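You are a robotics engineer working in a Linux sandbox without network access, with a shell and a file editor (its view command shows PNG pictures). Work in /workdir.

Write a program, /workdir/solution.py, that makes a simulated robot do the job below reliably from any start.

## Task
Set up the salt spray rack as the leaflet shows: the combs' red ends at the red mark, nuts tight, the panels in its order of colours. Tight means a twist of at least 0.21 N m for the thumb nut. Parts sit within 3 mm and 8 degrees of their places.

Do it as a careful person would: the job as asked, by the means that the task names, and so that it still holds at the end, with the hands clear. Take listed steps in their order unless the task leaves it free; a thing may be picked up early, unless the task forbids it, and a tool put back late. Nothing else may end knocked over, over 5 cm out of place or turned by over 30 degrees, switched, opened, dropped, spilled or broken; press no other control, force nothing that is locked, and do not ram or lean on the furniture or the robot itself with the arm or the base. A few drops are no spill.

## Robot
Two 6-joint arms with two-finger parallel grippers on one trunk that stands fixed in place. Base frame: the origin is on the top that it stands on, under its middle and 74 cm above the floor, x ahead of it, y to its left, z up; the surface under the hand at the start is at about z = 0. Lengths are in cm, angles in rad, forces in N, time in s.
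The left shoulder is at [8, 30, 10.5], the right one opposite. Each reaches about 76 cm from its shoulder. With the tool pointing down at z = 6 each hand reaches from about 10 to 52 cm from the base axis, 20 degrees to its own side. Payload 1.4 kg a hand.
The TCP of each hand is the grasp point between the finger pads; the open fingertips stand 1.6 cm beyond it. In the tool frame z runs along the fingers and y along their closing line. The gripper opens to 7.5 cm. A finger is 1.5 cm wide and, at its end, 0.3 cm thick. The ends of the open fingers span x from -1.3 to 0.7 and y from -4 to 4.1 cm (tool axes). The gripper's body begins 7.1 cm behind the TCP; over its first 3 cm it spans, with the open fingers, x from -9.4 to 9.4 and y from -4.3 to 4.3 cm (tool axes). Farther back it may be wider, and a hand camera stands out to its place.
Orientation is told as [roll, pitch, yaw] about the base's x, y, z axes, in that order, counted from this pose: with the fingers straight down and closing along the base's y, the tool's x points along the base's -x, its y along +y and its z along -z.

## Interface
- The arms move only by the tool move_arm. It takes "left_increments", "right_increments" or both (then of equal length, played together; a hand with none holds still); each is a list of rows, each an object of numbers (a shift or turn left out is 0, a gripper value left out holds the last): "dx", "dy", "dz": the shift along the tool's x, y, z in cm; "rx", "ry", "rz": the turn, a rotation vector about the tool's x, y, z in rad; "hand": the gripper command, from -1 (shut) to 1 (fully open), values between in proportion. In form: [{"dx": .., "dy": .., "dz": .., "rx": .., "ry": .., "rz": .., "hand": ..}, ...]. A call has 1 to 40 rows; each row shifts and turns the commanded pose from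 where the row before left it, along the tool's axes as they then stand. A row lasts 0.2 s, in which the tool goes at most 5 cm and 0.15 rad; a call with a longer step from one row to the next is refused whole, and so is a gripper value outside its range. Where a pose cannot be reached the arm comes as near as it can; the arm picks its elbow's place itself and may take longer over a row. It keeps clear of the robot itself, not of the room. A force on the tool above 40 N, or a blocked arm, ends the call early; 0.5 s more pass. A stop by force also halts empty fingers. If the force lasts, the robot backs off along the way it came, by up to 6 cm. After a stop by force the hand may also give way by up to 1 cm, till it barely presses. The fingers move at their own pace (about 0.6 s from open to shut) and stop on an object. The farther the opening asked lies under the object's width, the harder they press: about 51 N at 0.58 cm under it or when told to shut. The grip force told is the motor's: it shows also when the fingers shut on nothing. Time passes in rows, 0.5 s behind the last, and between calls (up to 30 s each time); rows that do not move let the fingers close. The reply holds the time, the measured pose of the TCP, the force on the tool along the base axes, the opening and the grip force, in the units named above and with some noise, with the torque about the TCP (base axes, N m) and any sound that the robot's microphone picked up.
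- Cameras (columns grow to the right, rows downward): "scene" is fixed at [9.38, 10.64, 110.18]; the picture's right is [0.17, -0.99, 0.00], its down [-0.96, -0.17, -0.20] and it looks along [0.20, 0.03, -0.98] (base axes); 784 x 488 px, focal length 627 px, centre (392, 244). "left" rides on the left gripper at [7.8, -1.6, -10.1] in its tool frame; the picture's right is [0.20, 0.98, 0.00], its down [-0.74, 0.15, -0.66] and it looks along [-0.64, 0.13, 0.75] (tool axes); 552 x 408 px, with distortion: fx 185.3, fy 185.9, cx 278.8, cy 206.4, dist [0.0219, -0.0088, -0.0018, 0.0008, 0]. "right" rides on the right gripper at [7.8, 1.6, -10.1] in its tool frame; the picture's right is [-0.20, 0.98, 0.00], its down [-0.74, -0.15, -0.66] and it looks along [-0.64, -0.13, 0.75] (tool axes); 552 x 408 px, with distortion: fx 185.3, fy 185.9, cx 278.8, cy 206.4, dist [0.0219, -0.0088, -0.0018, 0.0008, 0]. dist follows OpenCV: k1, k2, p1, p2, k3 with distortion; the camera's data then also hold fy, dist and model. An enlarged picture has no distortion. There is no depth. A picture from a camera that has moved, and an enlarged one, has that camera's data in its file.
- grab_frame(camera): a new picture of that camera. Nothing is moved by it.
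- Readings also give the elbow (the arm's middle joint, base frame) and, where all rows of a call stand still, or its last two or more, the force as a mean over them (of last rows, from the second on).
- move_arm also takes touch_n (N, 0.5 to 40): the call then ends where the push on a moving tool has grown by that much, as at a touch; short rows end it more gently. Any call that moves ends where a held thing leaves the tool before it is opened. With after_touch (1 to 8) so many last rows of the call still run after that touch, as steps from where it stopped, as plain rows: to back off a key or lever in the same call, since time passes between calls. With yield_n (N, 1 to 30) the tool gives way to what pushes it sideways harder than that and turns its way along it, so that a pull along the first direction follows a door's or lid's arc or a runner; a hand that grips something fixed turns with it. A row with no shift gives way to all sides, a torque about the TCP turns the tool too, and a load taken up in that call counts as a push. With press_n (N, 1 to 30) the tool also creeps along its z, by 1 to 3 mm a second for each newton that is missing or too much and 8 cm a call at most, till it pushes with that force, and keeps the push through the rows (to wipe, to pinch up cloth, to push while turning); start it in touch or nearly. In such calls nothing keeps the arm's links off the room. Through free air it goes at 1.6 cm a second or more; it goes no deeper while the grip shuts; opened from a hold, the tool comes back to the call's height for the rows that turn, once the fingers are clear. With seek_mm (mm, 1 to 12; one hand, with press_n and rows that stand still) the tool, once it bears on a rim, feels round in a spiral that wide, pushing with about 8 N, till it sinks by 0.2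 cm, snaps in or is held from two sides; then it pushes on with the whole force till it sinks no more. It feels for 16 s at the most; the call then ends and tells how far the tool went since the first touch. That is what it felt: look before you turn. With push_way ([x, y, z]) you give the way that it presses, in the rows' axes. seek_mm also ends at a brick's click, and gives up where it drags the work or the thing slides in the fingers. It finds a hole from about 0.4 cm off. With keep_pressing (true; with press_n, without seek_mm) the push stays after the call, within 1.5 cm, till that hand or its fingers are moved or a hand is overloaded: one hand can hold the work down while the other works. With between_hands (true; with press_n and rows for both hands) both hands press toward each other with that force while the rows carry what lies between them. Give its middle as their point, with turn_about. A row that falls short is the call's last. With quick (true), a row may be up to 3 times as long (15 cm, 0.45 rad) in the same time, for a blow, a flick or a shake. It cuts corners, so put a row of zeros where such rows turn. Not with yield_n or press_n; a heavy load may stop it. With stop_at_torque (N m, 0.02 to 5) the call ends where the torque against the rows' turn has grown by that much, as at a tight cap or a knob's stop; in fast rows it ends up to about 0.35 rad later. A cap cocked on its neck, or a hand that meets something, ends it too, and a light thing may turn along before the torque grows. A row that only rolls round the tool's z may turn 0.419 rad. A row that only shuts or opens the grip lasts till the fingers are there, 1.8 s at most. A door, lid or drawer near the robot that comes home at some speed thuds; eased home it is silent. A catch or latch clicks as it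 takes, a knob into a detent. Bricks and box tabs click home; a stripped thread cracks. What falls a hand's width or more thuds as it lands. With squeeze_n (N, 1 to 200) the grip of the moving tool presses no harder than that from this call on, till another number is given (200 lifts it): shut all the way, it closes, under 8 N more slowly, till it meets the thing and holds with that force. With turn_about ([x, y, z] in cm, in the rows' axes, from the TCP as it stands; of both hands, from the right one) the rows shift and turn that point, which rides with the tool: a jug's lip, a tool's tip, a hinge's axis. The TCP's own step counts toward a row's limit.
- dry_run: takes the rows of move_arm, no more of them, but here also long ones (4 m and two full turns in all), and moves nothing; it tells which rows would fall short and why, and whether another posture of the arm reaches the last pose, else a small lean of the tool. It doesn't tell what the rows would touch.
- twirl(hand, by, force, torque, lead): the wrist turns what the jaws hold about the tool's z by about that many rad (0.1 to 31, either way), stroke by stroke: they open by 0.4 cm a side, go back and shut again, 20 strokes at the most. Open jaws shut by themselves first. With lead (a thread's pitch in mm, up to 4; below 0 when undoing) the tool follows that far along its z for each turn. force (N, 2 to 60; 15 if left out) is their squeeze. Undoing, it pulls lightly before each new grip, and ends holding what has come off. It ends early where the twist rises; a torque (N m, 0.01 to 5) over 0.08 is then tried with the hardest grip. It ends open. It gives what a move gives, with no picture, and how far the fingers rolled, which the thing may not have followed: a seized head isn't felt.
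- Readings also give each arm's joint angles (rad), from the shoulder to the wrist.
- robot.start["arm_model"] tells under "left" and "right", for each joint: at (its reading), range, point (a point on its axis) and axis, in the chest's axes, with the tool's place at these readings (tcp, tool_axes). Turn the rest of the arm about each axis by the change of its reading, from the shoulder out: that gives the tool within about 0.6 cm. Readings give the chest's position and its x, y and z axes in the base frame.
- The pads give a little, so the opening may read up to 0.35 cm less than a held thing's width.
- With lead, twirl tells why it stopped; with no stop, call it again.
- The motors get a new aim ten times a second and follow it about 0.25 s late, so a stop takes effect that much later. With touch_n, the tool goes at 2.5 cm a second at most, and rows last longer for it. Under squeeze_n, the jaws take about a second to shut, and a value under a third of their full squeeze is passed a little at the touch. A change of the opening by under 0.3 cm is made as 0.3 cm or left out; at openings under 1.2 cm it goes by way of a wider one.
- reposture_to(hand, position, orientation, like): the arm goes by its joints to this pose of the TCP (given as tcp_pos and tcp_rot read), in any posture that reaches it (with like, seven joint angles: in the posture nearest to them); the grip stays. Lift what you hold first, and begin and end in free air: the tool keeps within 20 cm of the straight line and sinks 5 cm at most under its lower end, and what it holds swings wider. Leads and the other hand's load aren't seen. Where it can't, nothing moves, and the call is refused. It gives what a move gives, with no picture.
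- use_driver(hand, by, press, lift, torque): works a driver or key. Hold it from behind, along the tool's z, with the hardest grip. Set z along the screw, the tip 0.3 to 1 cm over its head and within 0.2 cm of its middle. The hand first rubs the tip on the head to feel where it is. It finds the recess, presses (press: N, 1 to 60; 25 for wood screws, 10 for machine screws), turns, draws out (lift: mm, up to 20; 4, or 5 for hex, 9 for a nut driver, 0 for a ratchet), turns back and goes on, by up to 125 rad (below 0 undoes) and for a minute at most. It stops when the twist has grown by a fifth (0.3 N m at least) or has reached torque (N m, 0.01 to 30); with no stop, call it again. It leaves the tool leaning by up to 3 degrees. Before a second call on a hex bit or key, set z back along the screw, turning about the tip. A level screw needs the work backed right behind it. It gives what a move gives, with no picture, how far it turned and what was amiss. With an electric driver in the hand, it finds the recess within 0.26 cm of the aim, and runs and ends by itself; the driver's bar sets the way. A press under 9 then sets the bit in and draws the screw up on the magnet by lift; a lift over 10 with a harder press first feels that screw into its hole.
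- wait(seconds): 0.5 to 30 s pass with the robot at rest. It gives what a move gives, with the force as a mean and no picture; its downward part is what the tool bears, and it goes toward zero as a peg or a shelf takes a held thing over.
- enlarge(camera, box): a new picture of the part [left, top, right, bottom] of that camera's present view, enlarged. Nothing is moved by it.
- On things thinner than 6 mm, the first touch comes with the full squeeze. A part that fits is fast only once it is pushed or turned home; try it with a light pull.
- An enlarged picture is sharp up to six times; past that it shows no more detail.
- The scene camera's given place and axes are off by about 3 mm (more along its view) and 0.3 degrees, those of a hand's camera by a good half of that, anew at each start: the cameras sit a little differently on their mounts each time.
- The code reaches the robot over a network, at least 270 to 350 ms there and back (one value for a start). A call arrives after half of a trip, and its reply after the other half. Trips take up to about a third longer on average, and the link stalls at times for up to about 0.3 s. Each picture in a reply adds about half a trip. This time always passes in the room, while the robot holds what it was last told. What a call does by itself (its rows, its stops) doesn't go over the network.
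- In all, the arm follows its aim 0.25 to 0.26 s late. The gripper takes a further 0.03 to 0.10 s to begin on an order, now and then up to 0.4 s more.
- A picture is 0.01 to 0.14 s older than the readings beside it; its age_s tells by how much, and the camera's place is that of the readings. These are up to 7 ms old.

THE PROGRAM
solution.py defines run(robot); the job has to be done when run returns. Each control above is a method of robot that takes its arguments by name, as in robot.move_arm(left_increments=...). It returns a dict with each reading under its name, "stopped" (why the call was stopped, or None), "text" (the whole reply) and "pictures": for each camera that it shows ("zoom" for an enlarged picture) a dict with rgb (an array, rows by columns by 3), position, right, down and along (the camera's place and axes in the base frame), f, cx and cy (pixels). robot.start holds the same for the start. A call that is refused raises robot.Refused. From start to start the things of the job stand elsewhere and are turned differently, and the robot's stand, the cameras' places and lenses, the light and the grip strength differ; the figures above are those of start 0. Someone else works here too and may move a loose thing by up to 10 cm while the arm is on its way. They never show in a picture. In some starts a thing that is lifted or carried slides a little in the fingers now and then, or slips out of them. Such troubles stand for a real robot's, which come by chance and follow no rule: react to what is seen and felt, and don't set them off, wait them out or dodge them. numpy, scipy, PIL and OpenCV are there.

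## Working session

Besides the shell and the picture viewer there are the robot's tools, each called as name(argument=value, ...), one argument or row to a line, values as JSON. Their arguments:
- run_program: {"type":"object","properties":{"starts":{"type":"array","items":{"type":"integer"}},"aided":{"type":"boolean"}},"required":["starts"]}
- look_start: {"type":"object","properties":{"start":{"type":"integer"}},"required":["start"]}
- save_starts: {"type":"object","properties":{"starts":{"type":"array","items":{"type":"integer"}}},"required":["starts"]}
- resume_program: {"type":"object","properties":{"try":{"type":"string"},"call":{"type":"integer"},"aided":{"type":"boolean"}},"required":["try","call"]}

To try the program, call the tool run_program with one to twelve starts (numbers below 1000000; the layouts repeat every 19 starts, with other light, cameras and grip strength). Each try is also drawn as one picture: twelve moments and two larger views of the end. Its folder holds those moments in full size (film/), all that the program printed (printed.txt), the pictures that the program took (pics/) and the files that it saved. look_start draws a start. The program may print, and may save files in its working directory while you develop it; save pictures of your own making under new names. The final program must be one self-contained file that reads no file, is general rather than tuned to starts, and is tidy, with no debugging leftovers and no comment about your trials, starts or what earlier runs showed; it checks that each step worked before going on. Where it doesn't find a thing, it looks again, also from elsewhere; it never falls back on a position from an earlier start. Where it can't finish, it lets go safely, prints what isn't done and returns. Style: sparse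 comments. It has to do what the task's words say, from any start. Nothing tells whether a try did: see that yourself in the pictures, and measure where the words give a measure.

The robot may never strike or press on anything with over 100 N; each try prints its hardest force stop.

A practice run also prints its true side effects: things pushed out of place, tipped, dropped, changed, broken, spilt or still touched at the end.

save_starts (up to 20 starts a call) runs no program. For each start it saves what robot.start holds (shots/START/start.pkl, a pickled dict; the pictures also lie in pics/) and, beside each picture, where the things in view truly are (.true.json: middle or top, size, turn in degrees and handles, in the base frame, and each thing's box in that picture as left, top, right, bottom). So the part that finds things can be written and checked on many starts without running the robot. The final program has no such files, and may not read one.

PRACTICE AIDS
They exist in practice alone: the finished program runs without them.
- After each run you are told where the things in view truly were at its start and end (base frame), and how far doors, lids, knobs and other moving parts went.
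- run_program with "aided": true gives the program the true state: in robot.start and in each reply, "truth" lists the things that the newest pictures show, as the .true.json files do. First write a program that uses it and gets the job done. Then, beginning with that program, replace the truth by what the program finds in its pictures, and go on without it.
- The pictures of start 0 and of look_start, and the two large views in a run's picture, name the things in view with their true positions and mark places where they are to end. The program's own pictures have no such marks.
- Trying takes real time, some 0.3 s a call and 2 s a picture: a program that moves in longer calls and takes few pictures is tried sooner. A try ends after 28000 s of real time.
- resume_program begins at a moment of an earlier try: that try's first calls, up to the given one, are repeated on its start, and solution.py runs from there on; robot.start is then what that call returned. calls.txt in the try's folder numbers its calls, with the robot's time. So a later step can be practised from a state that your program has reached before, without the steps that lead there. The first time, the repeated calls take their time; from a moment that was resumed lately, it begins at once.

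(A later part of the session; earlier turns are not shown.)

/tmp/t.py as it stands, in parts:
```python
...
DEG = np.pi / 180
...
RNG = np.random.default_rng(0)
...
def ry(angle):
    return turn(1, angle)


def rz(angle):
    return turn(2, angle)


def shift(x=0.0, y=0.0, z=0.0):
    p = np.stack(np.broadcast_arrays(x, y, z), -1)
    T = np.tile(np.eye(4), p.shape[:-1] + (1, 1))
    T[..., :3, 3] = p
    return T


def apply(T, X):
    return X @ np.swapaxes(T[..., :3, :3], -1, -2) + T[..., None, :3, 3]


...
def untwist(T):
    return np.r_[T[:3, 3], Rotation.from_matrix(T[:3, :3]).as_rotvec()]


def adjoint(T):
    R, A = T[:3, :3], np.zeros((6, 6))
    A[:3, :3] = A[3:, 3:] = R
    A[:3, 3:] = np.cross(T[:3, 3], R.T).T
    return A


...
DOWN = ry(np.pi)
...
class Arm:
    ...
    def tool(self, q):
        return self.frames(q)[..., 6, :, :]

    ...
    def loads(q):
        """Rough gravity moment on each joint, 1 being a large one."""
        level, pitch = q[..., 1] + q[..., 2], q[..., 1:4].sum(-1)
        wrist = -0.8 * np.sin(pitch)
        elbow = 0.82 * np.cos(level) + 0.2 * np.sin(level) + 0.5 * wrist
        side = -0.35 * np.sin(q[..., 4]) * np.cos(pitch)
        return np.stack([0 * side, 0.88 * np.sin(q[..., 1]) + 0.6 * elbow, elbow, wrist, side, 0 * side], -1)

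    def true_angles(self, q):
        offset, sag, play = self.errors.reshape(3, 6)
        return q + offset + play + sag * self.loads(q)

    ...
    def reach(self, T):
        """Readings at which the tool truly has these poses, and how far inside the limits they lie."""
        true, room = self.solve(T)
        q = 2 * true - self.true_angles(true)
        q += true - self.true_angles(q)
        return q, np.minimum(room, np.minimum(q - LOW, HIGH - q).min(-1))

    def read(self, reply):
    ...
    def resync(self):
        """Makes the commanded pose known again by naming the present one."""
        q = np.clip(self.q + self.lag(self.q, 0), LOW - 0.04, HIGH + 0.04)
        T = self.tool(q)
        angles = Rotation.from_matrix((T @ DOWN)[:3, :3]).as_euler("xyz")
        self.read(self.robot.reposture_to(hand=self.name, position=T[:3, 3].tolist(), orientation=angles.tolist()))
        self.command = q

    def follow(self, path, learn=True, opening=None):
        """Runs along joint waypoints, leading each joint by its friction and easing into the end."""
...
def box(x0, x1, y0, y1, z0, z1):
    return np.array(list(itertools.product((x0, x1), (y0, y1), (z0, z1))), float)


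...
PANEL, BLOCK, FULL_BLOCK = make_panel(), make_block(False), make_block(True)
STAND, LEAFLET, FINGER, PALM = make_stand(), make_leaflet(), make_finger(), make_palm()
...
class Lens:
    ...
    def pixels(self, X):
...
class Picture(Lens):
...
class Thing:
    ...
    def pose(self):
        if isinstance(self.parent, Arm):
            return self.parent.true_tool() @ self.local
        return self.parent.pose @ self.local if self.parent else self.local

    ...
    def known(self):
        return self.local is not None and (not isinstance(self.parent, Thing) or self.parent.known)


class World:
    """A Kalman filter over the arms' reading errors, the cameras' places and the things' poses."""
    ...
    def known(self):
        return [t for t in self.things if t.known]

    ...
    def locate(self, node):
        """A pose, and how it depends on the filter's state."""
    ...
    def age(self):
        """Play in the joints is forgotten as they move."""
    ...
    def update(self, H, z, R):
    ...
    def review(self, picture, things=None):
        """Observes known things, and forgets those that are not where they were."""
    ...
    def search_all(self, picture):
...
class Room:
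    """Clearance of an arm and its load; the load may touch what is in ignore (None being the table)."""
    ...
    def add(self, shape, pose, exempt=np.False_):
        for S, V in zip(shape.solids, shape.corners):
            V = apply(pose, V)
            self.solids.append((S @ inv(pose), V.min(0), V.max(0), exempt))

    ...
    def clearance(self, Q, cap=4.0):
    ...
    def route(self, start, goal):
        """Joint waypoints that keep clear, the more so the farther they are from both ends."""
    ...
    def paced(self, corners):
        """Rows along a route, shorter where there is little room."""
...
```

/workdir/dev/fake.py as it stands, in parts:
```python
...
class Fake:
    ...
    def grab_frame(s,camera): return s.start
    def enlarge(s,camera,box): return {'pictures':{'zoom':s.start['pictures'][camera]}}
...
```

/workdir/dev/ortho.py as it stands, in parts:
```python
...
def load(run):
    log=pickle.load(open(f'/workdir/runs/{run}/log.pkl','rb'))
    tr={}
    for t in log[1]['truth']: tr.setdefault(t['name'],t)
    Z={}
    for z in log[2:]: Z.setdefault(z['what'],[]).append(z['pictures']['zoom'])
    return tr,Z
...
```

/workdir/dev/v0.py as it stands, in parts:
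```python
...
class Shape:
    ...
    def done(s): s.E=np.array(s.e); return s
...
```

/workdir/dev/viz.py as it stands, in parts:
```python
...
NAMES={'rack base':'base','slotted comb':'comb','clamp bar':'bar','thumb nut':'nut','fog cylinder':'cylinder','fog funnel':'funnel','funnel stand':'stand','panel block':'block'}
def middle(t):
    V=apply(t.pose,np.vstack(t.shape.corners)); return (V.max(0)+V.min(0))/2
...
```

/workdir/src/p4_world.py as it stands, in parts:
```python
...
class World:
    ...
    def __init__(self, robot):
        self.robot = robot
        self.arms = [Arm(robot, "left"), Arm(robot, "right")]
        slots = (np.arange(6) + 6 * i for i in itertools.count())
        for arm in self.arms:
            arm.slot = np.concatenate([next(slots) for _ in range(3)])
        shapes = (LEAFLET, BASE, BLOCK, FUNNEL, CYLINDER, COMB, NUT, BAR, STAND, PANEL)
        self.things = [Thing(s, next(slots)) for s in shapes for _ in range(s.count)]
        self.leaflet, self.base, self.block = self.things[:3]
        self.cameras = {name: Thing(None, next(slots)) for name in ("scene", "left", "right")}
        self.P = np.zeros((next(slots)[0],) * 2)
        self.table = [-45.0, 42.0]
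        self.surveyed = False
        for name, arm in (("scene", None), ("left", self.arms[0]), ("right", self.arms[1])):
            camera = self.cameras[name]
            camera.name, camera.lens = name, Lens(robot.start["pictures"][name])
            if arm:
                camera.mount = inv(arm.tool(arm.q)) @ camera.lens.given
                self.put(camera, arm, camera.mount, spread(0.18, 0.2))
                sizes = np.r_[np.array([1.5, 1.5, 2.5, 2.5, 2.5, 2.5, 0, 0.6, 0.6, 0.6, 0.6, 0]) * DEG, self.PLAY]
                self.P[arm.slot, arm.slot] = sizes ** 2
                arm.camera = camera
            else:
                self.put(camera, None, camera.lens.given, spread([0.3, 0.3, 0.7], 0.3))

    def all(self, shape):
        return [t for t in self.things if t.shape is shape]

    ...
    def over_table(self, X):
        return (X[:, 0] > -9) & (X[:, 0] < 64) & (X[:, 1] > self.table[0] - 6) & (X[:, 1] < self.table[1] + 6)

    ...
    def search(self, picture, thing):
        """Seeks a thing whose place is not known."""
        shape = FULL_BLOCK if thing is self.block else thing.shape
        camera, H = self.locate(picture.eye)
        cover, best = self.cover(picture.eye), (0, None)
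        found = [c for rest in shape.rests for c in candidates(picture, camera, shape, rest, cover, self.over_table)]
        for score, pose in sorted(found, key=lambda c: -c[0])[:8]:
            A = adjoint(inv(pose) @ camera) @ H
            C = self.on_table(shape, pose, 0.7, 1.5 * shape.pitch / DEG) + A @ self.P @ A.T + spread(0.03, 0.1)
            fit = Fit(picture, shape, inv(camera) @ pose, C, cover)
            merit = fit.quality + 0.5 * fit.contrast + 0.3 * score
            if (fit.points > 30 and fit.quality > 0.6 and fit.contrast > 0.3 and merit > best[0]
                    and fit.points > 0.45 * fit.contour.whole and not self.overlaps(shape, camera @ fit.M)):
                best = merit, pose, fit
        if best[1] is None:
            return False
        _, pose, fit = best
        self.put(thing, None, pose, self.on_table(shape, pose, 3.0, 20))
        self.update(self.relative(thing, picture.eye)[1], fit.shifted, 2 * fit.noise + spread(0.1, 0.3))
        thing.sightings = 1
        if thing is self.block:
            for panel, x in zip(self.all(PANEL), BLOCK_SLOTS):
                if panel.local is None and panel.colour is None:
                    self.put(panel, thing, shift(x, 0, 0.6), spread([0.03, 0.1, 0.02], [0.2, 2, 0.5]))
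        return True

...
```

```bash
cd /workdir; cat dev/build.sh; cat dev/viz.py dev/t2.py dev/fake.py dev/e7.py; ls runs; ls shots/0; cat shots/0/pics/*scene*.true.json | head -c 3500
```

```text
#!/bin/bash
cd /workdir/src; cat p[0-9]_*.py > /tmp/t.py
if [ -n "$1" ]; then cat /tmp/t.py /workdir/dev/$1 > /workdir/solution.py; fi
import sys; sys.path.insert(0,'/tmp')
from t import *
import t as TT
import pickle,time,glob
np.set_printoptions(precision=2,suppress=True,linewidth=200)
NAMES={'rack base':'base','slotted comb':'comb','clamp bar':'bar','thumb nut':'nut','fog cylinder':'cylinder','fog funnel':'funnel','funnel stand':'stand','panel block':'block'}
def middle(t):
    V=apply(t.pose,np.vstack(t.shape.corners)); return (V.max(0)+V.min(0))/2
def overlay(w,p,k=1.5,things=None):
    im=cv2.resize(p.rgb,None,fx=k,fy=k,interpolation=cv2.INTER_CUBIC)
    for t in things or w.known():
        c=Contour(p,t.shape,inv(p.eye.pose)@t.pose,w.cover(p.eye,[t]))
        for u in c.U: im[int(u[1]*k),int(u[0]*k)]=(255,0,255)
    return im
def tile(ims,cols,name='s',width=None):
    if width: ims=[cv2.resize(i,(width,int(width*i.shape[0]/i.shape[1])),interpolation=cv2.INTER_AREA) for i in ims]
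    H=max(i.shape[0] for i in ims); W=max(i.shape[1] for i in ims)
    g=[np.pad(i,((0,H-i.shape[0]),(0,W-i.shape[1]),(0,0))) for i in ims]
    while len(g)%cols: g.append(g[0]*0)
    cv2.imwrite(f'/workdir/view/{name}.png',np.vstack([np.hstack(g[i:i+cols]) for i in range(0,len(g),cols)])[:,:,::-1])
from viz import *
def replay(f,verbose=False,show=()):
    start,log,truth=pickle.load(open(f,'rb'))
    class R: pass
    R.start=start; w=World(R); ims=[]; t0=time.time()
    for i,(name,data,qs) in enumerate(log):
        for a,q in zip(w.arms,qs): a.travel+=np.abs(q-a.q); a.q=q
        p=Picture(data,w.cameras[name]); w.age(); had=w.known()
        seen=w.review(p); w.search_all(p)
        if verbose: print(i,name,'ok',sum(v is True for v in seen.values()),'BAD',[str(t) for t,v in seen.items() if v is False],'new',[str(t) for t in w.known() if t not in had],'lost',[str(t) for t in had if not t.known])
        if i in show: ims.append(overlay(w,p,1.2 if name!='scene' else 0.85))
    out=[]
    for t in w.things:
        if not t.known: out.append(f'{t}:MISSING'); continue
        c=[x for x in truth if NAMES.get(x['name'],'panel')==t.shape.name]
        if c:
            d=min((middle(t)-x['centre'] for x in c),key=norm)
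            if norm(d)>0.45: out.append(f'{t}:{norm(d):.1f}')
    print(f.split('/')[-2],f'{time.time()-t0:.0f}s',out,[np.degrees(a.errors[:6]).round(1) for a in w.arms])
    if ims: tile(ims,3)
    return w
if __name__=='__main__':
    if len(sys.argv)>1: replay(glob.glob(f'../runs/012_start{sys.argv[1]}/log.pkl')[0],True,[int(x) for x in sys.argv[2:]])
    else:
        for f in sorted(glob.glob('../runs/012_*/log.pkl')): pickle.dump(replay(f).snapshot()[0],open('/tmp/x.pkl','wb'))
import sys,pickle,time; sys.path.insert(0,'/workdir')
import numpy as np
import solution as S
from solution import *
class Fake:
    def __init__(s,n):
        s.start=pickle.load(open(f'/workdir/shots/{n}/start.pkl','rb')); s.start['truth']=[]; s.r=dict(s.start); s.r['stopped']=None
        s.arm={h:Arm(s,h) for h in('left','right')}; s.T={h:s.arm[h].tool(s.arm[h].q) for h in s.arm}; s.rows=0
    def rep(s,h):
        T=s.T[h]; a=s.arm[h]; q=a.solve(T)[0]; k=a.side
        s.r[h+'_joint angles']=[-k*q[0],q[1],0,q[2]+np.pi/2,q[3]+np.pi/2,k*q[4]+np.pi/2,k*q[5]]; s.r[h+'_tcp_pos']=T[:3,3]; s.r[h+'_tcp_rot']=Rotation.from_matrix((T@DOWN)[:3,:3]).as_euler('xyz'); return s.r
    def reposture_to(s,hand,position,orientation):
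        T=shift(*position); T[:3,:3]=Rotation.from_euler('xyz',orientation).as_matrix(); s.T[hand]=T@DOWN; return s.rep(hand)
    def move_arm(s,**k):
        for h in s.arm:
            for r in k.get(h+'_increments',[]): s.T[h]=s.T[h]@twist(np.array([r.get(x,0) for x in('dx','dy','dz','rx','ry','rz')])); s.rows+=1
            s.rep(h)
        return s.r
    def grab_frame(s,camera): return s.start
    def enlarge(s,camera,box): return {'pictures':{'zoom':s.start['pictures'][camera]}}
if __name__=='__main__':
    t=time.time(); f=Fake(int(sys.argv[1])); S.run(f); print(f.rows,time.time()-t)

import pickle
REST=np.array([0,-0.5,0.15,-0.14,0,0])
def run(robot):
    w=World(robot); log=[]; truth={}
    def keep(name,r,key):
        log.append((name,r['pictures'][key],[a.q.copy() for a in w.arms]))
        for t in r.get('truth',[]): truth[(t['name'],tuple(t['centre']))]=t
        return Picture(r['pictures'][key],w.cameras[name])
    for t in robot.start['truth']: truth[(t['name'],tuple(t['centre']))]=t
    for a in w.arms:
        a.resync(); a.follow([a.q+[0,-0.15,-0.1,0,0,0],REST])
    w.measure_table(keep('scene',robot.grab_frame(camera='scene'),'scene'))
    cam=w.cameras['scene']; L=cam.lens
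    U=np.clip(L.pixels(apply(inv(cam.pose),box(-3,58,w.table[0]+5,w.table[1]-12,0,8))),0,L.size); lo,hi=U.min(0),U.max(0)
    size=L.size*0.56*((hi-lo)/L.size).max()
    for f in ((0,0),(1,0),(0,1),(1,1)):
        c=np.clip(lo+(hi-lo-size)*f,0,L.size-size); keep('scene',robot.enlarge(camera='scene',box=np.r_[c,c+size].astype(int).tolist()),'zoom')
    for a in w.arms:
        for sw in (-0.85,0,0.85):
            g=REST+[sw*a.side,0,0,0,0,0]; room=Room(w,a)
            if room.clearance(g)[0]<2 or (sw>0 and abs(w.table[a.side>0])<60): continue
            a.follow(room.paced(room.route(a.q,g)))
            keep(a.name,robot.grab_frame(camera=a.name),a.name)
            for b in ([0,0,300,222],[252,0,552,222]): keep(a.name,robot.enlarge(camera=a.name,box=b),'zoom')
        room=Room(w,a); a.follow(room.paced(room.route(a.q,REST)))
    print(w.table,[np.degrees(a.lag_fit[:,1]).round(2) for a in w.arms])
    pickle.dump((robot.start,log,list(truth.values())),open('log.pkl','wb'))
002_start1
003_start2
004_start17
005_start4
005_start5
005_start8
006_start10
006_start3
007_start10
007_start3
008_start13
009_start5
010_start13
010_start8
011_start1
011_start16
012_start0
012_start10
012_start15
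012_start17
012_start2
012_start5
012_start7
012_start8
pics
start.pkl
{"time_s": 0.0, "things": [{"name": "rack base", "centre": [27.7, 18.2, 2.5], "size": [32.4, 17.0, 4.9], "yaw": -94.0, "tilt": 0, "foot_top_z": [0.0, 4.9], "box": [292, 197, 473, 331]}, {"name": "slotted comb", "centre": [46.6, 37.8, 1.6], "size": [30.0, 1.2, 3.2], "yaw": -103.0, "tilt": 0, "foot_top_z": [0.0, 3.2], "box": [212, 113, 363, 179]}, {"name": "clamp bar", "centre": [34.9, -20.7, 0.5], "size": [2.0, 7.2, 1.0], "yaw": 171.0, "tilt": 0, "foot_top_z": [0.0, 1.0], "box": [575, 247, 619, 271]}, {"name": "slotted comb", "centre": [43.9, -2.0, 1.6], "size": [30.0, 1.2, 3.2], "yaw": -90.0, "tilt": 0, "foot_top_z": [0.0, 3.2], "box": [416, 176, 582, 212]}, {"name": "clamp bar", "centre": [6.5, -9.2, 0.5], "size": [2.0, 7.2, 1.0], "yaw": 108.0, "tilt": 0, "foot_top_z": [0.0, 1.0], "box": [501, 389, 521, 434]}, {"name": "silver test panel", "centre": [21.2, 47.1, 5.6], "size": [0.2, 7.0, 10.0], "yaw": -61.0, "tilt": 2, "foot_top_z": [0.6, 10.6], "box": [182, 241, 211, 290]}, {"name": "red test panel", "centre": [15.3, 57.6, 5.6], "size": [0.2, 7.0, 10.0], "yaw": -61.0, "tilt": 2, "foot_top_z": [0.6, 10.6], "box": [111, 266, 145, 314]}, {"name": "gold test panel", "centre": [25.1, 40.2, 5.6], "size": [0.2, 7.0, 10.0], "yaw": -61.0, "tilt": 2, "foot_top_z": [0.6, 10.6]}, {"name": "blue test panel", "centre": [17.3, 54.1, 5.6], "size": [0.2, 7.0, 10.0], "yaw": -61.0, "tilt": 2, "foot_top_z": [0.6, 10.6], "box": [135, 258, 167, 306]}, {"name": "black test panel", "centre": [23.0, 43.9, 5.6], "size": [0.2, 7.0, 10.0], "yaw": -61.0, "tilt": 2, "foot_top_z": [0.6, 10.6], "box": [202, 234, 215, 275]}, {"name": "green test panel", "centre": [19.2, 50.6, 5.6], "size": [0.2, 7.0, 10.0], "yaw": -61.0, "tilt": 2,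 "foot_top_z": [0.6, 10.6], "box": [159, 249, 190, 298]}, {"name": "fog cylinder", "centre": [16.8, -8.6, 5.0], "size": [4.4, 4.4, 10.0], "yaw": 79.0, "tilt": 0, "foot_top_z": [0.0, 10.0], "box": [503, 337, 536, 363]}, {"name": "fog funnel", "centre": [37.3, -7.1, 4.7], "size": [5.8, 5.8, 7.8], "yaw": 45.0, "tilt": 0, "foot_top_z": [0.8, 8.6], "box": [513, 206, 549, 242]}, {"name": "fog cylinder", "centre": [25.6, -15.8, 5.0], "size": [4.4, 4.4, 10.0], "yaw": 75.0, "tilt": 0, "foot_top_z": [0.0, 10.0], "box": [550, 291, 588, 319]}, {"name": "fog funnel", "centre": [31.6, -30.7, 3.9], "size": [5.8, 5.8, 7.8], "yaw": -169.0, "tilt": 0, "foot_top_z": [0.0, 7.8], "box": [648, 264, 687, 299]}, {"name": "thumb nut", "centre": [23.7, -4.1, 0.8], "size": [2.8, 2.8, 1.6], "yaw": -50.0, "tilt": 0, "foot_top_z": [0.0, 1.6], "box": [487, 297, 504, 314]}]}
```

View /workdir/start0/pics/000_scene.png

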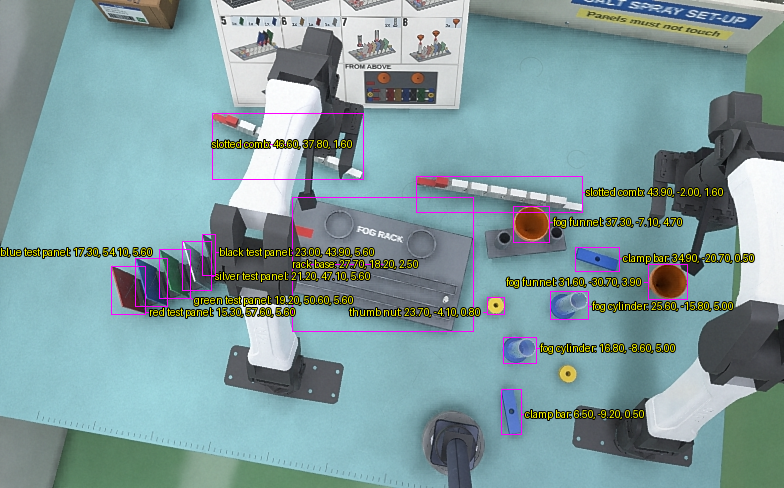

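```bash
cd /workdir/dev; ./build.sh; time python3 t2.py
```

```text
012_start0 13s ['base:0.9', 'funnel:0.7', 'funnel:0.7', 'comb:0.7', 'comb:1.1', 'bar:0.5', 'panel:88.9', 'panel:92.9', 'panel:96.8', 'panel:100.8', 'panel:104.7', 'panel:108.7'] [array([ 0.5, -0.5,  0.5,  0.9,  0.9, -1.3]), array([ 1.7,  0. ,  0.2, -1. , -2.4,  0.1])]
012_start10 11s ['base:1.0', 'funnel:0.7', 'funnel:1.2', 'cylinder:1.2', 'comb:1.3', 'comb:1.0', 'nut:0.5', 'nut:9.0', 'bar:0.5', 'panel:1.5', 'panel:1.5', 'panel:1.5', 'panel:1.5', 'panel:1.3', 'panel:1.3'] [array([ 1.6,  0.7,  1. ,  3.6, -1.1, -1.9]), array([ 0.7, -0.2,  0.5,  1.5, -0.4, -1.9])]
012_start15 13s ['base:1.6', 'funnel:2.2', 'funnel:1.7', 'cylinder:1.2', 'cylinder:1.4', 'comb:1.6', 'comb:1.8', 'nut:2.1', 'nut:2.2', 'bar:2.2', 'bar:1.8', 'panel:0.8', 'panel:0.8', 'panel:3.4', 'panel:7.4', 'panel:11.4', 'panel:15.4'] [array([-1.6,  0.1,  0.2,  0.8, -0.6, -0. ]), array([-1.5, -0.2,  0.7,  4.9, -0.1,  2.3])]
012_start17 12s ['funnel:0.9', 'funnel:0.5', 'cylinder:0.7', 'cylinder:1.2', 'comb:1.1', 'comb:0.6', 'nut:14.8', 'nut:0.6', 'bar:0.8', 'bar:37.6', 'panel:0.5'] [array([-0.4, -0.3,  0.2,  0.5, -0.9,  1.4]), array([-0.4, -0.2, -0.4,  3.3, -0. , -0.4])]
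012_start2 10s ['base:0.6', 'funnel:1.4', 'funnel:0.7', 'cylinder:0.6', 'cylinder:0.7', 'comb:0.5', 'nut:18.6', 'bar:0.6', 'bar:0.5', 'panel:0.5', 'panel:0.5', 'panel:0.5'] [array([-0.9,  0.4, -0.2, -1. , -1.2, -0.5]), array([ 0.1, -0.4, -0.1, -1.5,  1. ,  0. ])]
012_start5 13s ['funnel:0.5', 'funnel:0.5', 'cylinder:0.5', 'cylinder:29.5', 'comb:0.6', 'comb:0.6', 'nut:0.7', 'nut:1.1', 'bar:0.6', 'bar:64.9', 'panel:0.5', 'panel:0.5', 'panel:0.5', 'panel:0.5', 'panel:0.6'] [array([-0.7,  0.8, -0.8,  0.7, -0.7, -5.1]), array([ 1.8,  0.5, -0.7,  2.6, -4.5,  1.9])]
012_start7 11s ['base:1.4', 'funnel:4.2', 'funnel:2.0', 'cylinder:59.4', 'cylinder:2.7', 'comb:1.8', 'comb:2.1', 'nut:19.2', 'nut:1.7', 'bar:2.2', 'bar:2.6', 'panel:1.5', 'panel:1.4', 'panel:1.4', 'panel:1.3', 'panel:1.3', 'panel:1.4'] [array([-1.2,  0.7, -0.8, -0.4, -4.1, -1. ]), array([-2.2,  0.4,  1.1,  2.2, -1.7, -3.6])]
012_start8 10s ['base:0.6', 'funnel:1.1', 'funnel:1.6', 'cylinder:0.9', 'cylinder:1.0', 'comb:0.9', 'nut:13.6', 'nut:0.9', 'bar:1.3', 'bar:1.0', 'panel:0.5'] [array([-1.3,  0.7, -0.3,  0. ,  1.6,  3.8]), array([ 0.3, -1.9,  0.5, -2.6,  0.2,  1.2])]
real	1m33.352s
user	2m59.924s
sys	0m0.438s
```

```bash
cd /workdir/dev; cat > t3.py <<'EOF'
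from viz import *
def errs(w,truth):
    out=[]
    for t in w.known():
        c=[x for x in truth if NAMES.get(x['name'],'panel')==t.shape.name]
        if c and t.shape.name not in('panel',):
            d=min((middle(t)-x['centre'] for x in c),key=norm)
            if norm(d)<4: out.append(d)
    return np.array(out)
for s in sys.argv[1:]:
    start,log,truth=pickle.load(open(glob.glob(f'../runs/012_start{s}/log.pkl')[0],'rb'))
    class R: pass
    R.start=start; w=World(R)
    print(s,w.cameras['scene'].pose[:3,3],w.cameras['scene'].pose[:3,2],w.cameras['scene'].lens.focal)
    for i,(name,data,qs) in enumerate(log):
        for a,q in zip(w.arms,qs): a.travel+=np.abs(q-a.q); a.q=q
        p=Picture(data,w.cameras[name]); w.age(); had=w.known()
        seen=w.review(p); w.search_all(p)
        e=errs(w,truth); c=w.cameras['scene']; d=untwist(inv(c.lens.given)@c.pose)
        print(i,name,len(e),e.mean(0),e.std(0),'cam',d[:3],np.degrees(d[3:]),'ok',sum(v is True for v in seen.values()),'BAD',[str(t) for t,v in seen.items() if v is False])
EOF
python3 t3.py 15 7
```

```text
15 [10.67 55.79 85.31] [ 0.15 -0.64 -0.76] [437.3 437.3]
0 scene 8 [-0.53 -0.41 -0.06] [0.54 0.88 0.42] cam [-0.01  0.25  1.46] [ 0.54  0.24 -0.23] ok 0 BAD []
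1 scene 9 [-0.23 -0.96 -0.05] [0.52 0.83 0.4 ] cam [0.05 0.29 1.28] [ 0.74  0.13 -0.03] ok 10 BAD []
2 scene 9 [-0.2  -1.1  -0.05] [0.52 0.85 0.4 ] cam [0.06 0.25 1.15] [ 0.75  0.13 -0.01] ok 11 BAD []
3 scene 9 [-0.19 -1.03 -0.05] [0.51 0.85 0.4 ] cam [0.06 0.22 1.03] [0.71 0.12 0.  ] ok 2 BAD ['comb']
4 scene 8 [-0.18 -1.   -0.06] [0.54 0.88 0.42] cam [0.07 0.16 0.86] [ 0.65  0.12 -0.01] ok 5 BAD ['comb', 'panel']
5 left 11 [-0.09 -0.94 -0.05] [0.47 0.76 0.36] cam [0.04 0.05 0.78] [ 0.6   0.09 -0.06] ok 11 BAD []
6 left 11 [-0.11 -0.92 -0.05] [0.47 0.77 0.36] cam [0.02 0.05 0.76] [ 0.6   0.1  -0.06] ok 9 BAD []
7 left 11 [-0.07 -0.9  -0.05] [0.48 0.77 0.36] cam [-0.05  0.04  0.73] [ 0.59  0.11 -0.1 ] ok 8 BAD []
8 left 11 [-0.46 -0.41 -0.05] [0.47 0.77 0.36] cam [-0.03  0.42  0.35] [ 0.57  0.23 -0.01] ok 7 BAD ['block', 'panel', 'panel', 'panel', 'panel']
9 left 11 [-0.36 -0.38 -0.05] [0.47 0.76 0.36] cam [-0.13  0.44  0.31] [ 0.55  0.23 -0.02] ok 8 BAD []
10 left 11 [-0.36 -0.38 -0.05] [0.47 0.76 0.36] cam [-0.13  0.44  0.31] [ 0.55  0.23 -0.02] ok 0 BAD []
11 right 11 [-0.62 -0.38 -0.05] [0.46 0.78 0.36] cam [-0.2   0.45  0.31] [0.56 0.38 0.18] ok 10 BAD ['funnel']
12 right 10 [-0.71 -0.13  0.04] [0.11 0.12 0.19] cam [-0.19  0.47  0.32] [0.57 0.36 0.19] ok 9 BAD ['funnel']
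13 right 10 [-0.73 -0.14  0.04] [0.11 0.12 0.19] cam [-0.2   0.47  0.31] [0.58 0.38 0.2 ] ok 5 BAD []
14 right 11 [-1.65 -0.62  0.04] [0.31 0.29 0.18] cam [-0.43  0.37  0.42] [0.59 0.93 0.86] ok 11 BAD ['nut']
15 right 11 [-1.68 -0.64 -0.02] [0.35 0.28 0.04] cam [-0.43  0.36  0.43] [0.59 0.94 0.87] ok 6 BAD ['nut']
16 right 11 [-1.7  -0.66 -0.03] [0.36 0.3  0.05] cam [-0.45  0.35  0.44] [0.59 0.96 0.89] ok 9 BAD []
17 right 11 [-1.59 -0.75 -0.03] [0.31 0.26 0.06] cam [-0.45  0.32  0.48] [0.61 0.94 0.85] ok 6 BAD []
18 right 11 [-1.58 -0.72 -0.03] [0.31 0.26 0.06] cam [-0.45  0.32  0.47] [0.6  0.94 0.85] ok 2 BAD []
19 right 11 [-1.61 -0.73 -0.03] [0.32 0.27 0.07] cam [-0.45  0.31  0.48] [0.6  0.94 0.87] ok 7 BAD []
7 [ -0.42 -50.57 112.05] [ 0.25  0.2  -0.95] [537.5 537.5]
0 scene 7 [0.56 0.22 0.18] [0.99 0.43 0.44] cam [0.02 0.05 1.3 ] [ 0.05  0.11 -0.02] ok 0 BAD []
1 scene 7 [0.64 0.4  0.18] [1.   0.41 0.44] cam [0.1  0.17 1.44] [0.19 0.05 0.03] ok 5 BAD []
2 scene 7 [0.46 0.53 0.18] [1.01 0.41 0.44] cam [0.16 0.14 1.33] [ 0.16 -0.09  0.14] ok 9 BAD []
3 scene 7 [0.41 0.5  0.18] [1.05 0.42 0.44] cam [0.17 0.13 1.29] [ 0.13 -0.1   0.16] ok 6 BAD []
4 scene 7 [0.41 0.36 0.18] [1.06 0.44 0.44] cam [0.15 0.09 1.17] [ 0.07 -0.05  0.13] ok 8 BAD []
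5 left 8 [0.26 0.33 0.15] [0.99 0.44 0.42] cam [0.12 0.19 1.13] [ 0.07 -0.09  0.  ] ok 10 BAD ['cylinder']
6 left 8 [0.25 0.29 0.15] [0.99 0.43 0.42] cam [0.12 0.22 1.12] [ 0.07 -0.06  0.03] ok 10 BAD ['funnel']
7 left 8 [0.2  0.29 0.15] [0.99 0.43 0.42] cam [0.11 0.25 1.11] [ 0.07 -0.08  0.  ] ok 10 BAD ['cylinder']
8 left 8 [ 0.43 -0.38  0.15] [0.99 0.44 0.42] cam [0.57 0.44 1.06] [0.06 0.02 0.06] ok 9 BAD []
9 left 8 [ 0.43 -0.35  0.15] [0.99 0.44 0.42] cam [0.52 0.46 1.08] [0.07 0.03 0.05] ok 10 BAD []
10 left 8 [ 0.43 -0.35  0.15] [0.99 0.44 0.42] cam [0.52 0.46 1.08] [0.07 0.03 0.05] ok 0 BAD []
11 right 7 [ 0.11 -0.5   0.17] [0.38 0.26 0.44] cam [0.47 0.49 1.07] [0.08 0.06 0.06] ok 11 BAD ['funnel']
12 right 7 [ 0.15 -0.5   0.16] [0.38 0.25 0.45] cam [0.5  0.49 1.07] [0.09 0.06 0.04] ok 5 BAD []
13 right 7 [ 0.2  -0.5   0.16] [0.4  0.27 0.45] cam [0.49 0.49 1.07] [0.09 0.08 0.05] ok 9 BAD []
14 right 8 [-1.03 -1.05  0.14] [0.59 0.42 0.43] cam [-0.13  1.24  0.7 ] [0.01 0.23 0.86] ok 10 BAD []
15 right 8 [-1.09 -1.19  0.14] [0.61 0.44 0.43] cam [-0.14  1.35  0.61] [-0.01  0.27  0.96] ok 9 BAD ['cylinder']
16 right 8 [-1.11 -1.19  0.14] [0.65 0.45 0.43] cam [-0.19  1.37  0.61] [-0.01  0.28  1.  ] ok 7 BAD []
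17 right 8 [-1.52 -1.2  -0.02] [0.55 0.45 0.02] cam [-0.56  1.66  0.46] [-0.05  0.37  1.36] ok 10 BAD ['funnel', 'cylinder']
18 right 8 [-1.52 -1.2  -0.02] [0.55 0.45 0.02] cam [-0.57  1.66  0.45] [-0.05  0.38  1.36] ok 7 BAD []
19 right 9 [-1.5  -1.22 -0.02] [0.53 0.43 0.02] cam [-0.56  1.66  0.44] [-0.06  0.38  1.37] ok 8 BAD ['funnel']
```

```bash
cd /workdir/dev; cat > t4.py <<'EOF'
from viz import *
World.PLAY=np.ones(6)*1.5*DEG
def pin(w,truth,done):
    for t in w.known():
        c=[x for x in truth if NAMES.get(x['name'],'panel')==t.shape.name]
        if c and t.shape.name not in('panel','funnel') and (t,id(t.parent)) not in done and t.sightings>1:
            d=min((x['centre']-middle(t) for x in c),key=norm)
            if norm(d)<2.0:
                T,H=w.locate(t); A=adjoint(inv(shift(*middle(t)))@T)@H
                w.update(A[:2],d[:2],np.eye(2)*0.04**2); done.add((t,id(t.parent)))
res=[]
for s in sys.argv[1:]:
    start,log,truth=pickle.load(open(glob.glob(f'../runs/012_start{s}/log.pkl')[0],'rb'))
    class R: pass
    R.start=start; w=World(R); done=set()
    for i,(name,data,qs) in enumerate(log):
        for a,q in zip(w.arms,qs): a.travel+=5*np.abs(q-a.q).max(); a.q=q
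        p=Picture(data,w.cameras[name]); w.age()
        seen=w.review(p); w.search_all(p); pin(w,truth,done)
        if name!='scene' and (i-5)%3==2:
            a=w.cameras[name].parent
            J=np.zeros((6,len(w.P))); J[:,a.slot]=np.hstack([np.eye(6),np.diag(a.loads(a.q)),np.eye(6)])
            c=w.cameras[name]; G=a.tool(a.q)@c.mount
            print(s,name,a.q[0].round(2),np.degrees(a.true_angles(a.q)-a.q),'sd',np.degrees(np.sqrt(np.diag(J@w.P@J.T))),'cam',c.pose[:3,3]-G[:3,3],np.degrees(untwist(c.pose@inv(G))[3:]))
    c=w.cameras['scene']; d=untwist(inv(c.lens.given)@c.pose); print('  scene',d[:3],np.degrees(d[3:]))
EOF
(python3 t4.py 15 7 0 2 > /tmp/a.txt &  python3 t4.py 5 8 10 17 > /tmp/b.txt; wait); cat /tmp/a.txt /tmp/b.txt
```

```text
15 left -0.85 [-0.04  0.52 -0.38  1.18 -0.41 -0.22] sd [0.72 0.41 0.59 0.42 0.41 0.65] cam [-0.1   0.12  0.2 ] [ 0.85  1.07 -0.41]
15 left 0.01 [-0.38  0.79 -0.47  0.73 -0.78  0.03] sd [0.68 0.42 0.58 0.42 0.39 0.6 ] cam [ 0.15 -0.    0.14] [-0.71  1.03 -0.68]
15 right 0.85 [-4.99  1.63  0.7   2.8   1.49  6.6 ] sd [0.63 0.4  0.58 0.41 0.32 0.58] cam [ 1.13 -1.66 -0.09] [-4.67  2.58  1.63]
15 right -0.0 [ 0.18  2.71 -0.13  2.41 -0.06  1.99] sd [0.6  0.4  0.57 0.4  0.31 0.55] cam [ 0.18 -0.4   0.01] [-0.96  5.06  1.94]
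15 right -0.84 [ 3.36  1.44 -0.49  4.18 -0.93 -1.04] sd [0.64 0.43 0.6  0.4  0.35 0.61] cam [-0.05  1.12  0.35] [3.38 3.92 2.03]
  scene [-0.55  0.38  0.37] [0.55 0.17 0.04]
7 left -0.85 [-0.29  0.34 -0.85  0.09 -3.72 -0.49] sd [0.73 0.42 0.6  0.43 0.44 0.65] cam [-0.18 -0.28  0.32] [-2.35  2.04 -2.47]
7 left 0.01 [ 0.96  0.04 -0.79 -0.34 -4.36 -1.82] sd [0.7  0.43 0.59 0.43 0.42 0.61] cam [ 0.11 -0.    0.28] [-2.95 -1.15 -2.75]
7 right 0.84 [-3.03  2.52  0.07  1.42 -0.96 -1.84] sd [0.66 0.42 0.59 0.43 0.36 0.61] cam [ 0.54  0.31 -0.07] [-2.96  2.71 -5.12]
7 right -0.0 [ 2.29  2.06  0.39  0.9  -2.84 -6.19] sd [0.64 0.4  0.58 0.41 0.34 0.59] cam [ 0.54  1.24 -0.16] [ 0.03  3.32 -4.58]
7 right -0.85 [ 4.95  1.05  0.4   2.16 -3.47 -8.71] sd [0.6  0.39 0.58 0.4  0.32 0.55] cam [ 1.38  1.55 -0.02] [ 2.94  1.89 -4.47]
  scene [0.06 0.53 0.96] [0.13 0.03 0.02]
0 left -0.85 [ 1.48  0.03  0.55  0.39  0.03 -3.36] sd [0.69 0.41 0.58 0.42 0.39 0.62] cam [ 0.6   0.75 -0.18] [ 1.78 -0.45 -1.51]
0 left -0.0 [-0.91  0.38  0.31  0.07  1.02 -0.55] sd [0.7  0.43 0.6  0.43 0.41 0.62] cam [ 0.05  0.14 -0.14] [ 1.17  0.84 -0.92]
0 left 0.85 [-1.88  1.15 -0.63  1.15  1.15  0.21] sd [0.71 0.49 0.68 0.46 0.44 0.64] cam [ 0.16 -0.07  0.15] [-0.67  1.88 -1.17]
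0 right 0.85 [ 2.46 -0.26  0.46 -0.91 -3.48 -1.72] sd [0.67 0.4  0.58 0.42 0.39 0.59] cam [-0.16  0.36 -0.27] [-0.91 -2.24 -0.66]
0 right 0.0 [ 0.78 -0.52 -0.01 -0.22 -2.39 -0.08] sd [0.68 0.41 0.59 0.42 0.41 0.59] cam [-0.12 -0.01 -0.04] [-2.08 -0.76 -0.43]
  scene [-0.63  0.09  0.24] [ 0.01 -0.17  0.2 ]
2 left -0.85 [-1.55 -0.33 -0.15 -0.52 -0.87  0.08] sd [0.71 0.41 0.59 0.42 0.42 0.62] cam [-0.22 -0.2   0.06] [-1.31 -0.05 -1.88]
2 left -0.01 [ 1.23 -1.03  0.67 -1.08 -2.82 -2.44] sd [0.7  0.41 0.58 0.41 0.42 0.61] cam [-0.06  0.37 -0.17] [-1.32 -1.54 -2.31]
2 left 0.85 [ 1.76 -0.31  0.19 -1.02 -2.94 -2.51] sd [0.65 0.41 0.58 0.41 0.38 0.57] cam [-0.2   0.5  -0.07] [ 0.02 -1.98 -1.85]
2 right 0.85 [ 2.57 -0.92  0.27 -1.56 -0.3  -2.08] sd [0.69 0.4  0.58 0.42 0.41 0.6 ] cam [-0.44  0.51 -0.13] [ 2.15 -0.8   0.59]
2 right -0.01 [-1.55 -0.95  0.25 -1.69  2.19  1.57] sd [0.68 0.46 0.62 0.45 0.43 0.59] cam [ 0.14 -0.28 -0.15] [ 1.12 -2.42  0.9 ]
  scene [-0.38 -0.66  0.17] [-0.1   0.13  0.37]
5 left -0.85 [ 0.7   1.02 -0.62  0.11 -1.1  -6.35] sd [0.69 0.42 0.6  0.42 0.4  0.62] cam [1.28 0.75 0.09] [ 1.66 -1.14 -5.43]
5 left 0.01 [ 0.22  0.62 -0.27 -0.11 -1.3  -5.87] sd [0.69 0.41 0.59 0.42 0.4  0.61] cam [0.19 1.25 0.02] [ 1.61  0.3  -5.56]
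5 left 0.85 [-1.39  1.08 -0.87  0.5  -0.3  -4.  ] sd [0.67 0.43 0.6  0.42 0.4  0.6 ] cam [-0.42  0.68  0.2 ] [ 0.51  1.76 -5.05]
5 right 0.86 [ 0.73  0.96 -0.52  1.74 -4.35  2.87] sd [0.69 0.41 0.59 0.42 0.39 0.63] cam [ 0.59 -0.82  0.18] [-5.14 -2.46  1.42]
5 right 0.01 [ 2.53  1.43 -1.71  2.6  -4.62  1.39] sd [0.69 0.44 0.6  0.43 0.39 0.63] cam [-0.19 -0.45  0.59] [-4.86  2.3   1.7 ]
  scene [-0.98  0.8   0.21] [ 0.55  0.6  -0.13]
8 left -0.85 [-0.13 -0.27  1.5  -1.27  0.73  1.95] sd [0.67 0.41 0.58 0.42 0.39 0.61] cam [-0.1  -0.33 -0.58] [-0.19  0.17  1.98]
8 left -0.01 [ 0.02  1.38 -1.57  0.53 -0.05  2.18] sd [0.73 0.47 0.62 0.46 0.46 0.67] cam [ 0.46 -0.49  0.33] [-1.1   0.32  1.93]
8 right 0.86 [ 4.84 -1.85  0.69 -2.57 -2.69 -3.22] sd [0.71 0.42 0.59 0.42 0.44 0.6 ] cam [-0.56  0.74 -0.4 ] [ 2.69 -2.96  0.79]
8 right -0.0 [ 1.56 -2.28  0.1  -1.44 -1.2  -0.3 ] sd [0.71 0.41 0.58 0.41 0.44 0.59] cam [-0.25  0.1  -0.1 ] [-0.72 -3.72  0.76]
8 right -0.86 [-3.02 -2.02  0.22 -2.08  1.08  3.58] sd [0.6  0.39 0.58 0.39 0.36 0.52] cam [-0.9  -0.66 -0.17] [-3.49 -2.07  0.7 ]
  scene [ 0.27 -0.23 -0.32] [-0.24  0.26  0.06]
10 left -0.85 [ 5.05  2.14  0.41  2.84 -2.52 -5.89] sd [0.62 0.4  0.58 0.41 0.32 0.58] cam [ 1.21  1.4  -0.07] [ 3.86  3.57 -1.39]
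10 left -0.0 [-0.47  3.84 -0.27  1.68 -0.87 -1.01] sd [0.59 0.42 0.58 0.41 0.31 0.55] cam [ 0.86  0.33 -0.03] [-0.48  5.3  -1.77]
10 right 0.85 [-2.2   0.83 -0.03  1.03  0.64 -0.08] sd [0.69 0.42 0.59 0.42 0.39 0.63] cam [ 0.19 -0.14  0.07] [-0.94  1.7  -2.  ]
10 right 0.0 [ 0.26  1.26 -0.34  0.71 -0.12 -2.36] sd [0.67 0.42 0.59 0.42 0.38 0.59] cam [0.32 0.5  0.11] [ 0.98  1.67 -1.89]
10 right -0.86 [ 0.36 -0.12  0.8   0.61  0.22 -2.74] sd [0.69 0.42 0.58 0.41 0.41 0.62] cam [ 0.42  0.58 -0.14] [ 1.97 -0.19 -1.97]
  scene [-0.35  0.2   0.54] [-0.05 -0.26  0.04]
17 left -0.85 [ 1.06 -0.07 -0.25  0.83 -1.47  0.3 ] sd [0.71 0.42 0.6  0.43 0.4  0.64] cam [-0.25  0.13  0.2 ] [-0.57  1.45  0.67]
17 left -0.01 [ 0.66 -0.1   0.2  -0.03 -1.3   1.09] sd [0.71 0.41 0.59 0.42 0.41 0.62] cam [-0.01 -0.34 -0.02] [-1.64  0.11  1.01]
17 left 0.85 [ 0.98  0.37 -0.16 -0.06 -1.6   0.99] sd [0.68 0.43 0.59 0.42 0.4  0.6 ] cam [ 0.37 -0.05  0.06] [-1.35 -1.3   1.14]
17 right 0.86 [-0.69  0.86 -0.56  2.42  0.24  0.42] sd [0.68 0.41 0.59 0.42 0.37 0.62] cam [-0.18 -0.45  0.38] [-2.04  1.79 -0.21]
17 right 0.01 [ 1.06  1.62 -1.78  2.44 -0.51 -0.79] sd [0.69 0.43 0.6  0.42 0.39 0.64] cam [-0.13  0.23  0.73] [-0.13  2.28  0.14]
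  scene [ 0.27 -0.12  0.57] [-0.13  0.06 -0.19]
```

```bash
cd /workdir; python3 - <<'EOF'
import re
s=open('src/p4_world.py').read()
s=s.replace("self.table = [-45.0, 42.0]","self.table = [-30.0, 42.0]")
s=s.replace("(X[:, 1] > self.table[0] - 6) & (X[:, 1] < self.table[1] + 6)","(X[:, 1] > self.table[0] - 2) & (X[:, 1] < self.table[1] + 2)")
s=s.replace("""        for score, pose in sorted(found, key=lambda c: -c[0])[:8]:
""","""        found = [c for c in found if self.over_table(apply(c[1], shape.spots[shape.spots[:, 4] > 0, :3])).all()]
        for score, pose in sorted(found, key=lambda c: -c[0])[:8]:
""")
open('src/p4_world.py','w').write(s)
EOF
cat > dev/e8.py <<'EOF'

import pickle
REST=np.array([0,-0.5,0.15,-0.14,0,0])
def run(robot):
    w=World(robot); log=[]; truth={}
    def keep(name,r,key,look=True):
        log.append((name,r['pictures'][key],[a.q.copy() for a in w.arms]))
        for t in r.get('truth',[]): truth[(t['name'],tuple(t['centre']))]=t
        p=Picture(r['pictures'][key],w.cameras[name]); w.age()
        if look: w.review(p); w.search_all(p)
    for t in robot.start['truth']: truth[(t['name'],tuple(t['centre']))]=t
    for a in w.arms:
        a.resync(); a.follow([a.q+[0,-0.15,-0.1,0,0,0],REST])
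    keep('scene',robot.grab_frame(camera='scene'),'scene')
    cam=w.cameras['scene']; L=cam.lens
    U=np.clip(L.pixels(apply(inv(cam.pose),box(-3,58,w.table[0]+5,w.table[1]-12,0,8))),0,L.size); lo,hi=U.min(0),U.max(0)
    size=L.size*0.56*((hi-lo)/L.size).max()
    for f in ((0,0),(1,0),(0,1),(1,1)):
        c=np.clip(lo+(hi-lo-size)*f,0,L.size-size); keep('scene',robot.enlarge(camera='scene',box=np.r_[c,c+size].astype(int).tolist()),'zoom')
    for a in w.arms:
        for sw in (-0.85,0,0.85):
            g=REST+[sw*a.side,0,0,0,0,0]; room=Room(w,a)
            if room.clearance(g)[0]<2 or (sw>0 and abs(w.table[a.side>0])<60): continue
            a.follow(room.paced(room.route(a.q,g)))
            keep(a.name,robot.grab_frame(camera=a.name),a.name)
        room=Room(w,a); a.follow(room.paced(room.route(a.q,REST)))
    w.surveyed=True
    try:
      for a in w.arms:
        for i in range(22):
            room=Room(w,a)
            ts=[t for t in w.known() if t.shape is not PANEL and t.shape is not LEAFLET]
            P=np.array([t.pose[:3,3] for t in ts])[RNG.integers(len(ts),size=400)]
            T=shift(*P.T)@rz(RNG.uniform(-np.pi,np.pi,400))@ry(RNG.uniform(0,1.0,400))@rz(RNG.uniform(-np.pi,np.pi,400))@DOWN@shift(z=-RNG.uniform(10,22,400))
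            Q,ok=a.reach(T); Q=Q[(ok>0.05)&(T[:,2,3]>9)]
            Q=Q[room.clearance(Q)>3.9]
            if not len(Q): continue
            a.follow(room.paced(room.route(a.q,Q[0])))
            keep(a.name,robot.grab_frame(camera=a.name),a.name,False)
        room=Room(w,a); a.follow(room.paced(room.route(a.q,REST)))
    except Trouble as e: print(e)
    pickle.dump((robot.start,log,list(truth.values())),open('log.pkl','wb'))
EOF
dev/build.sh e8.py
```

```text
(no output)
```

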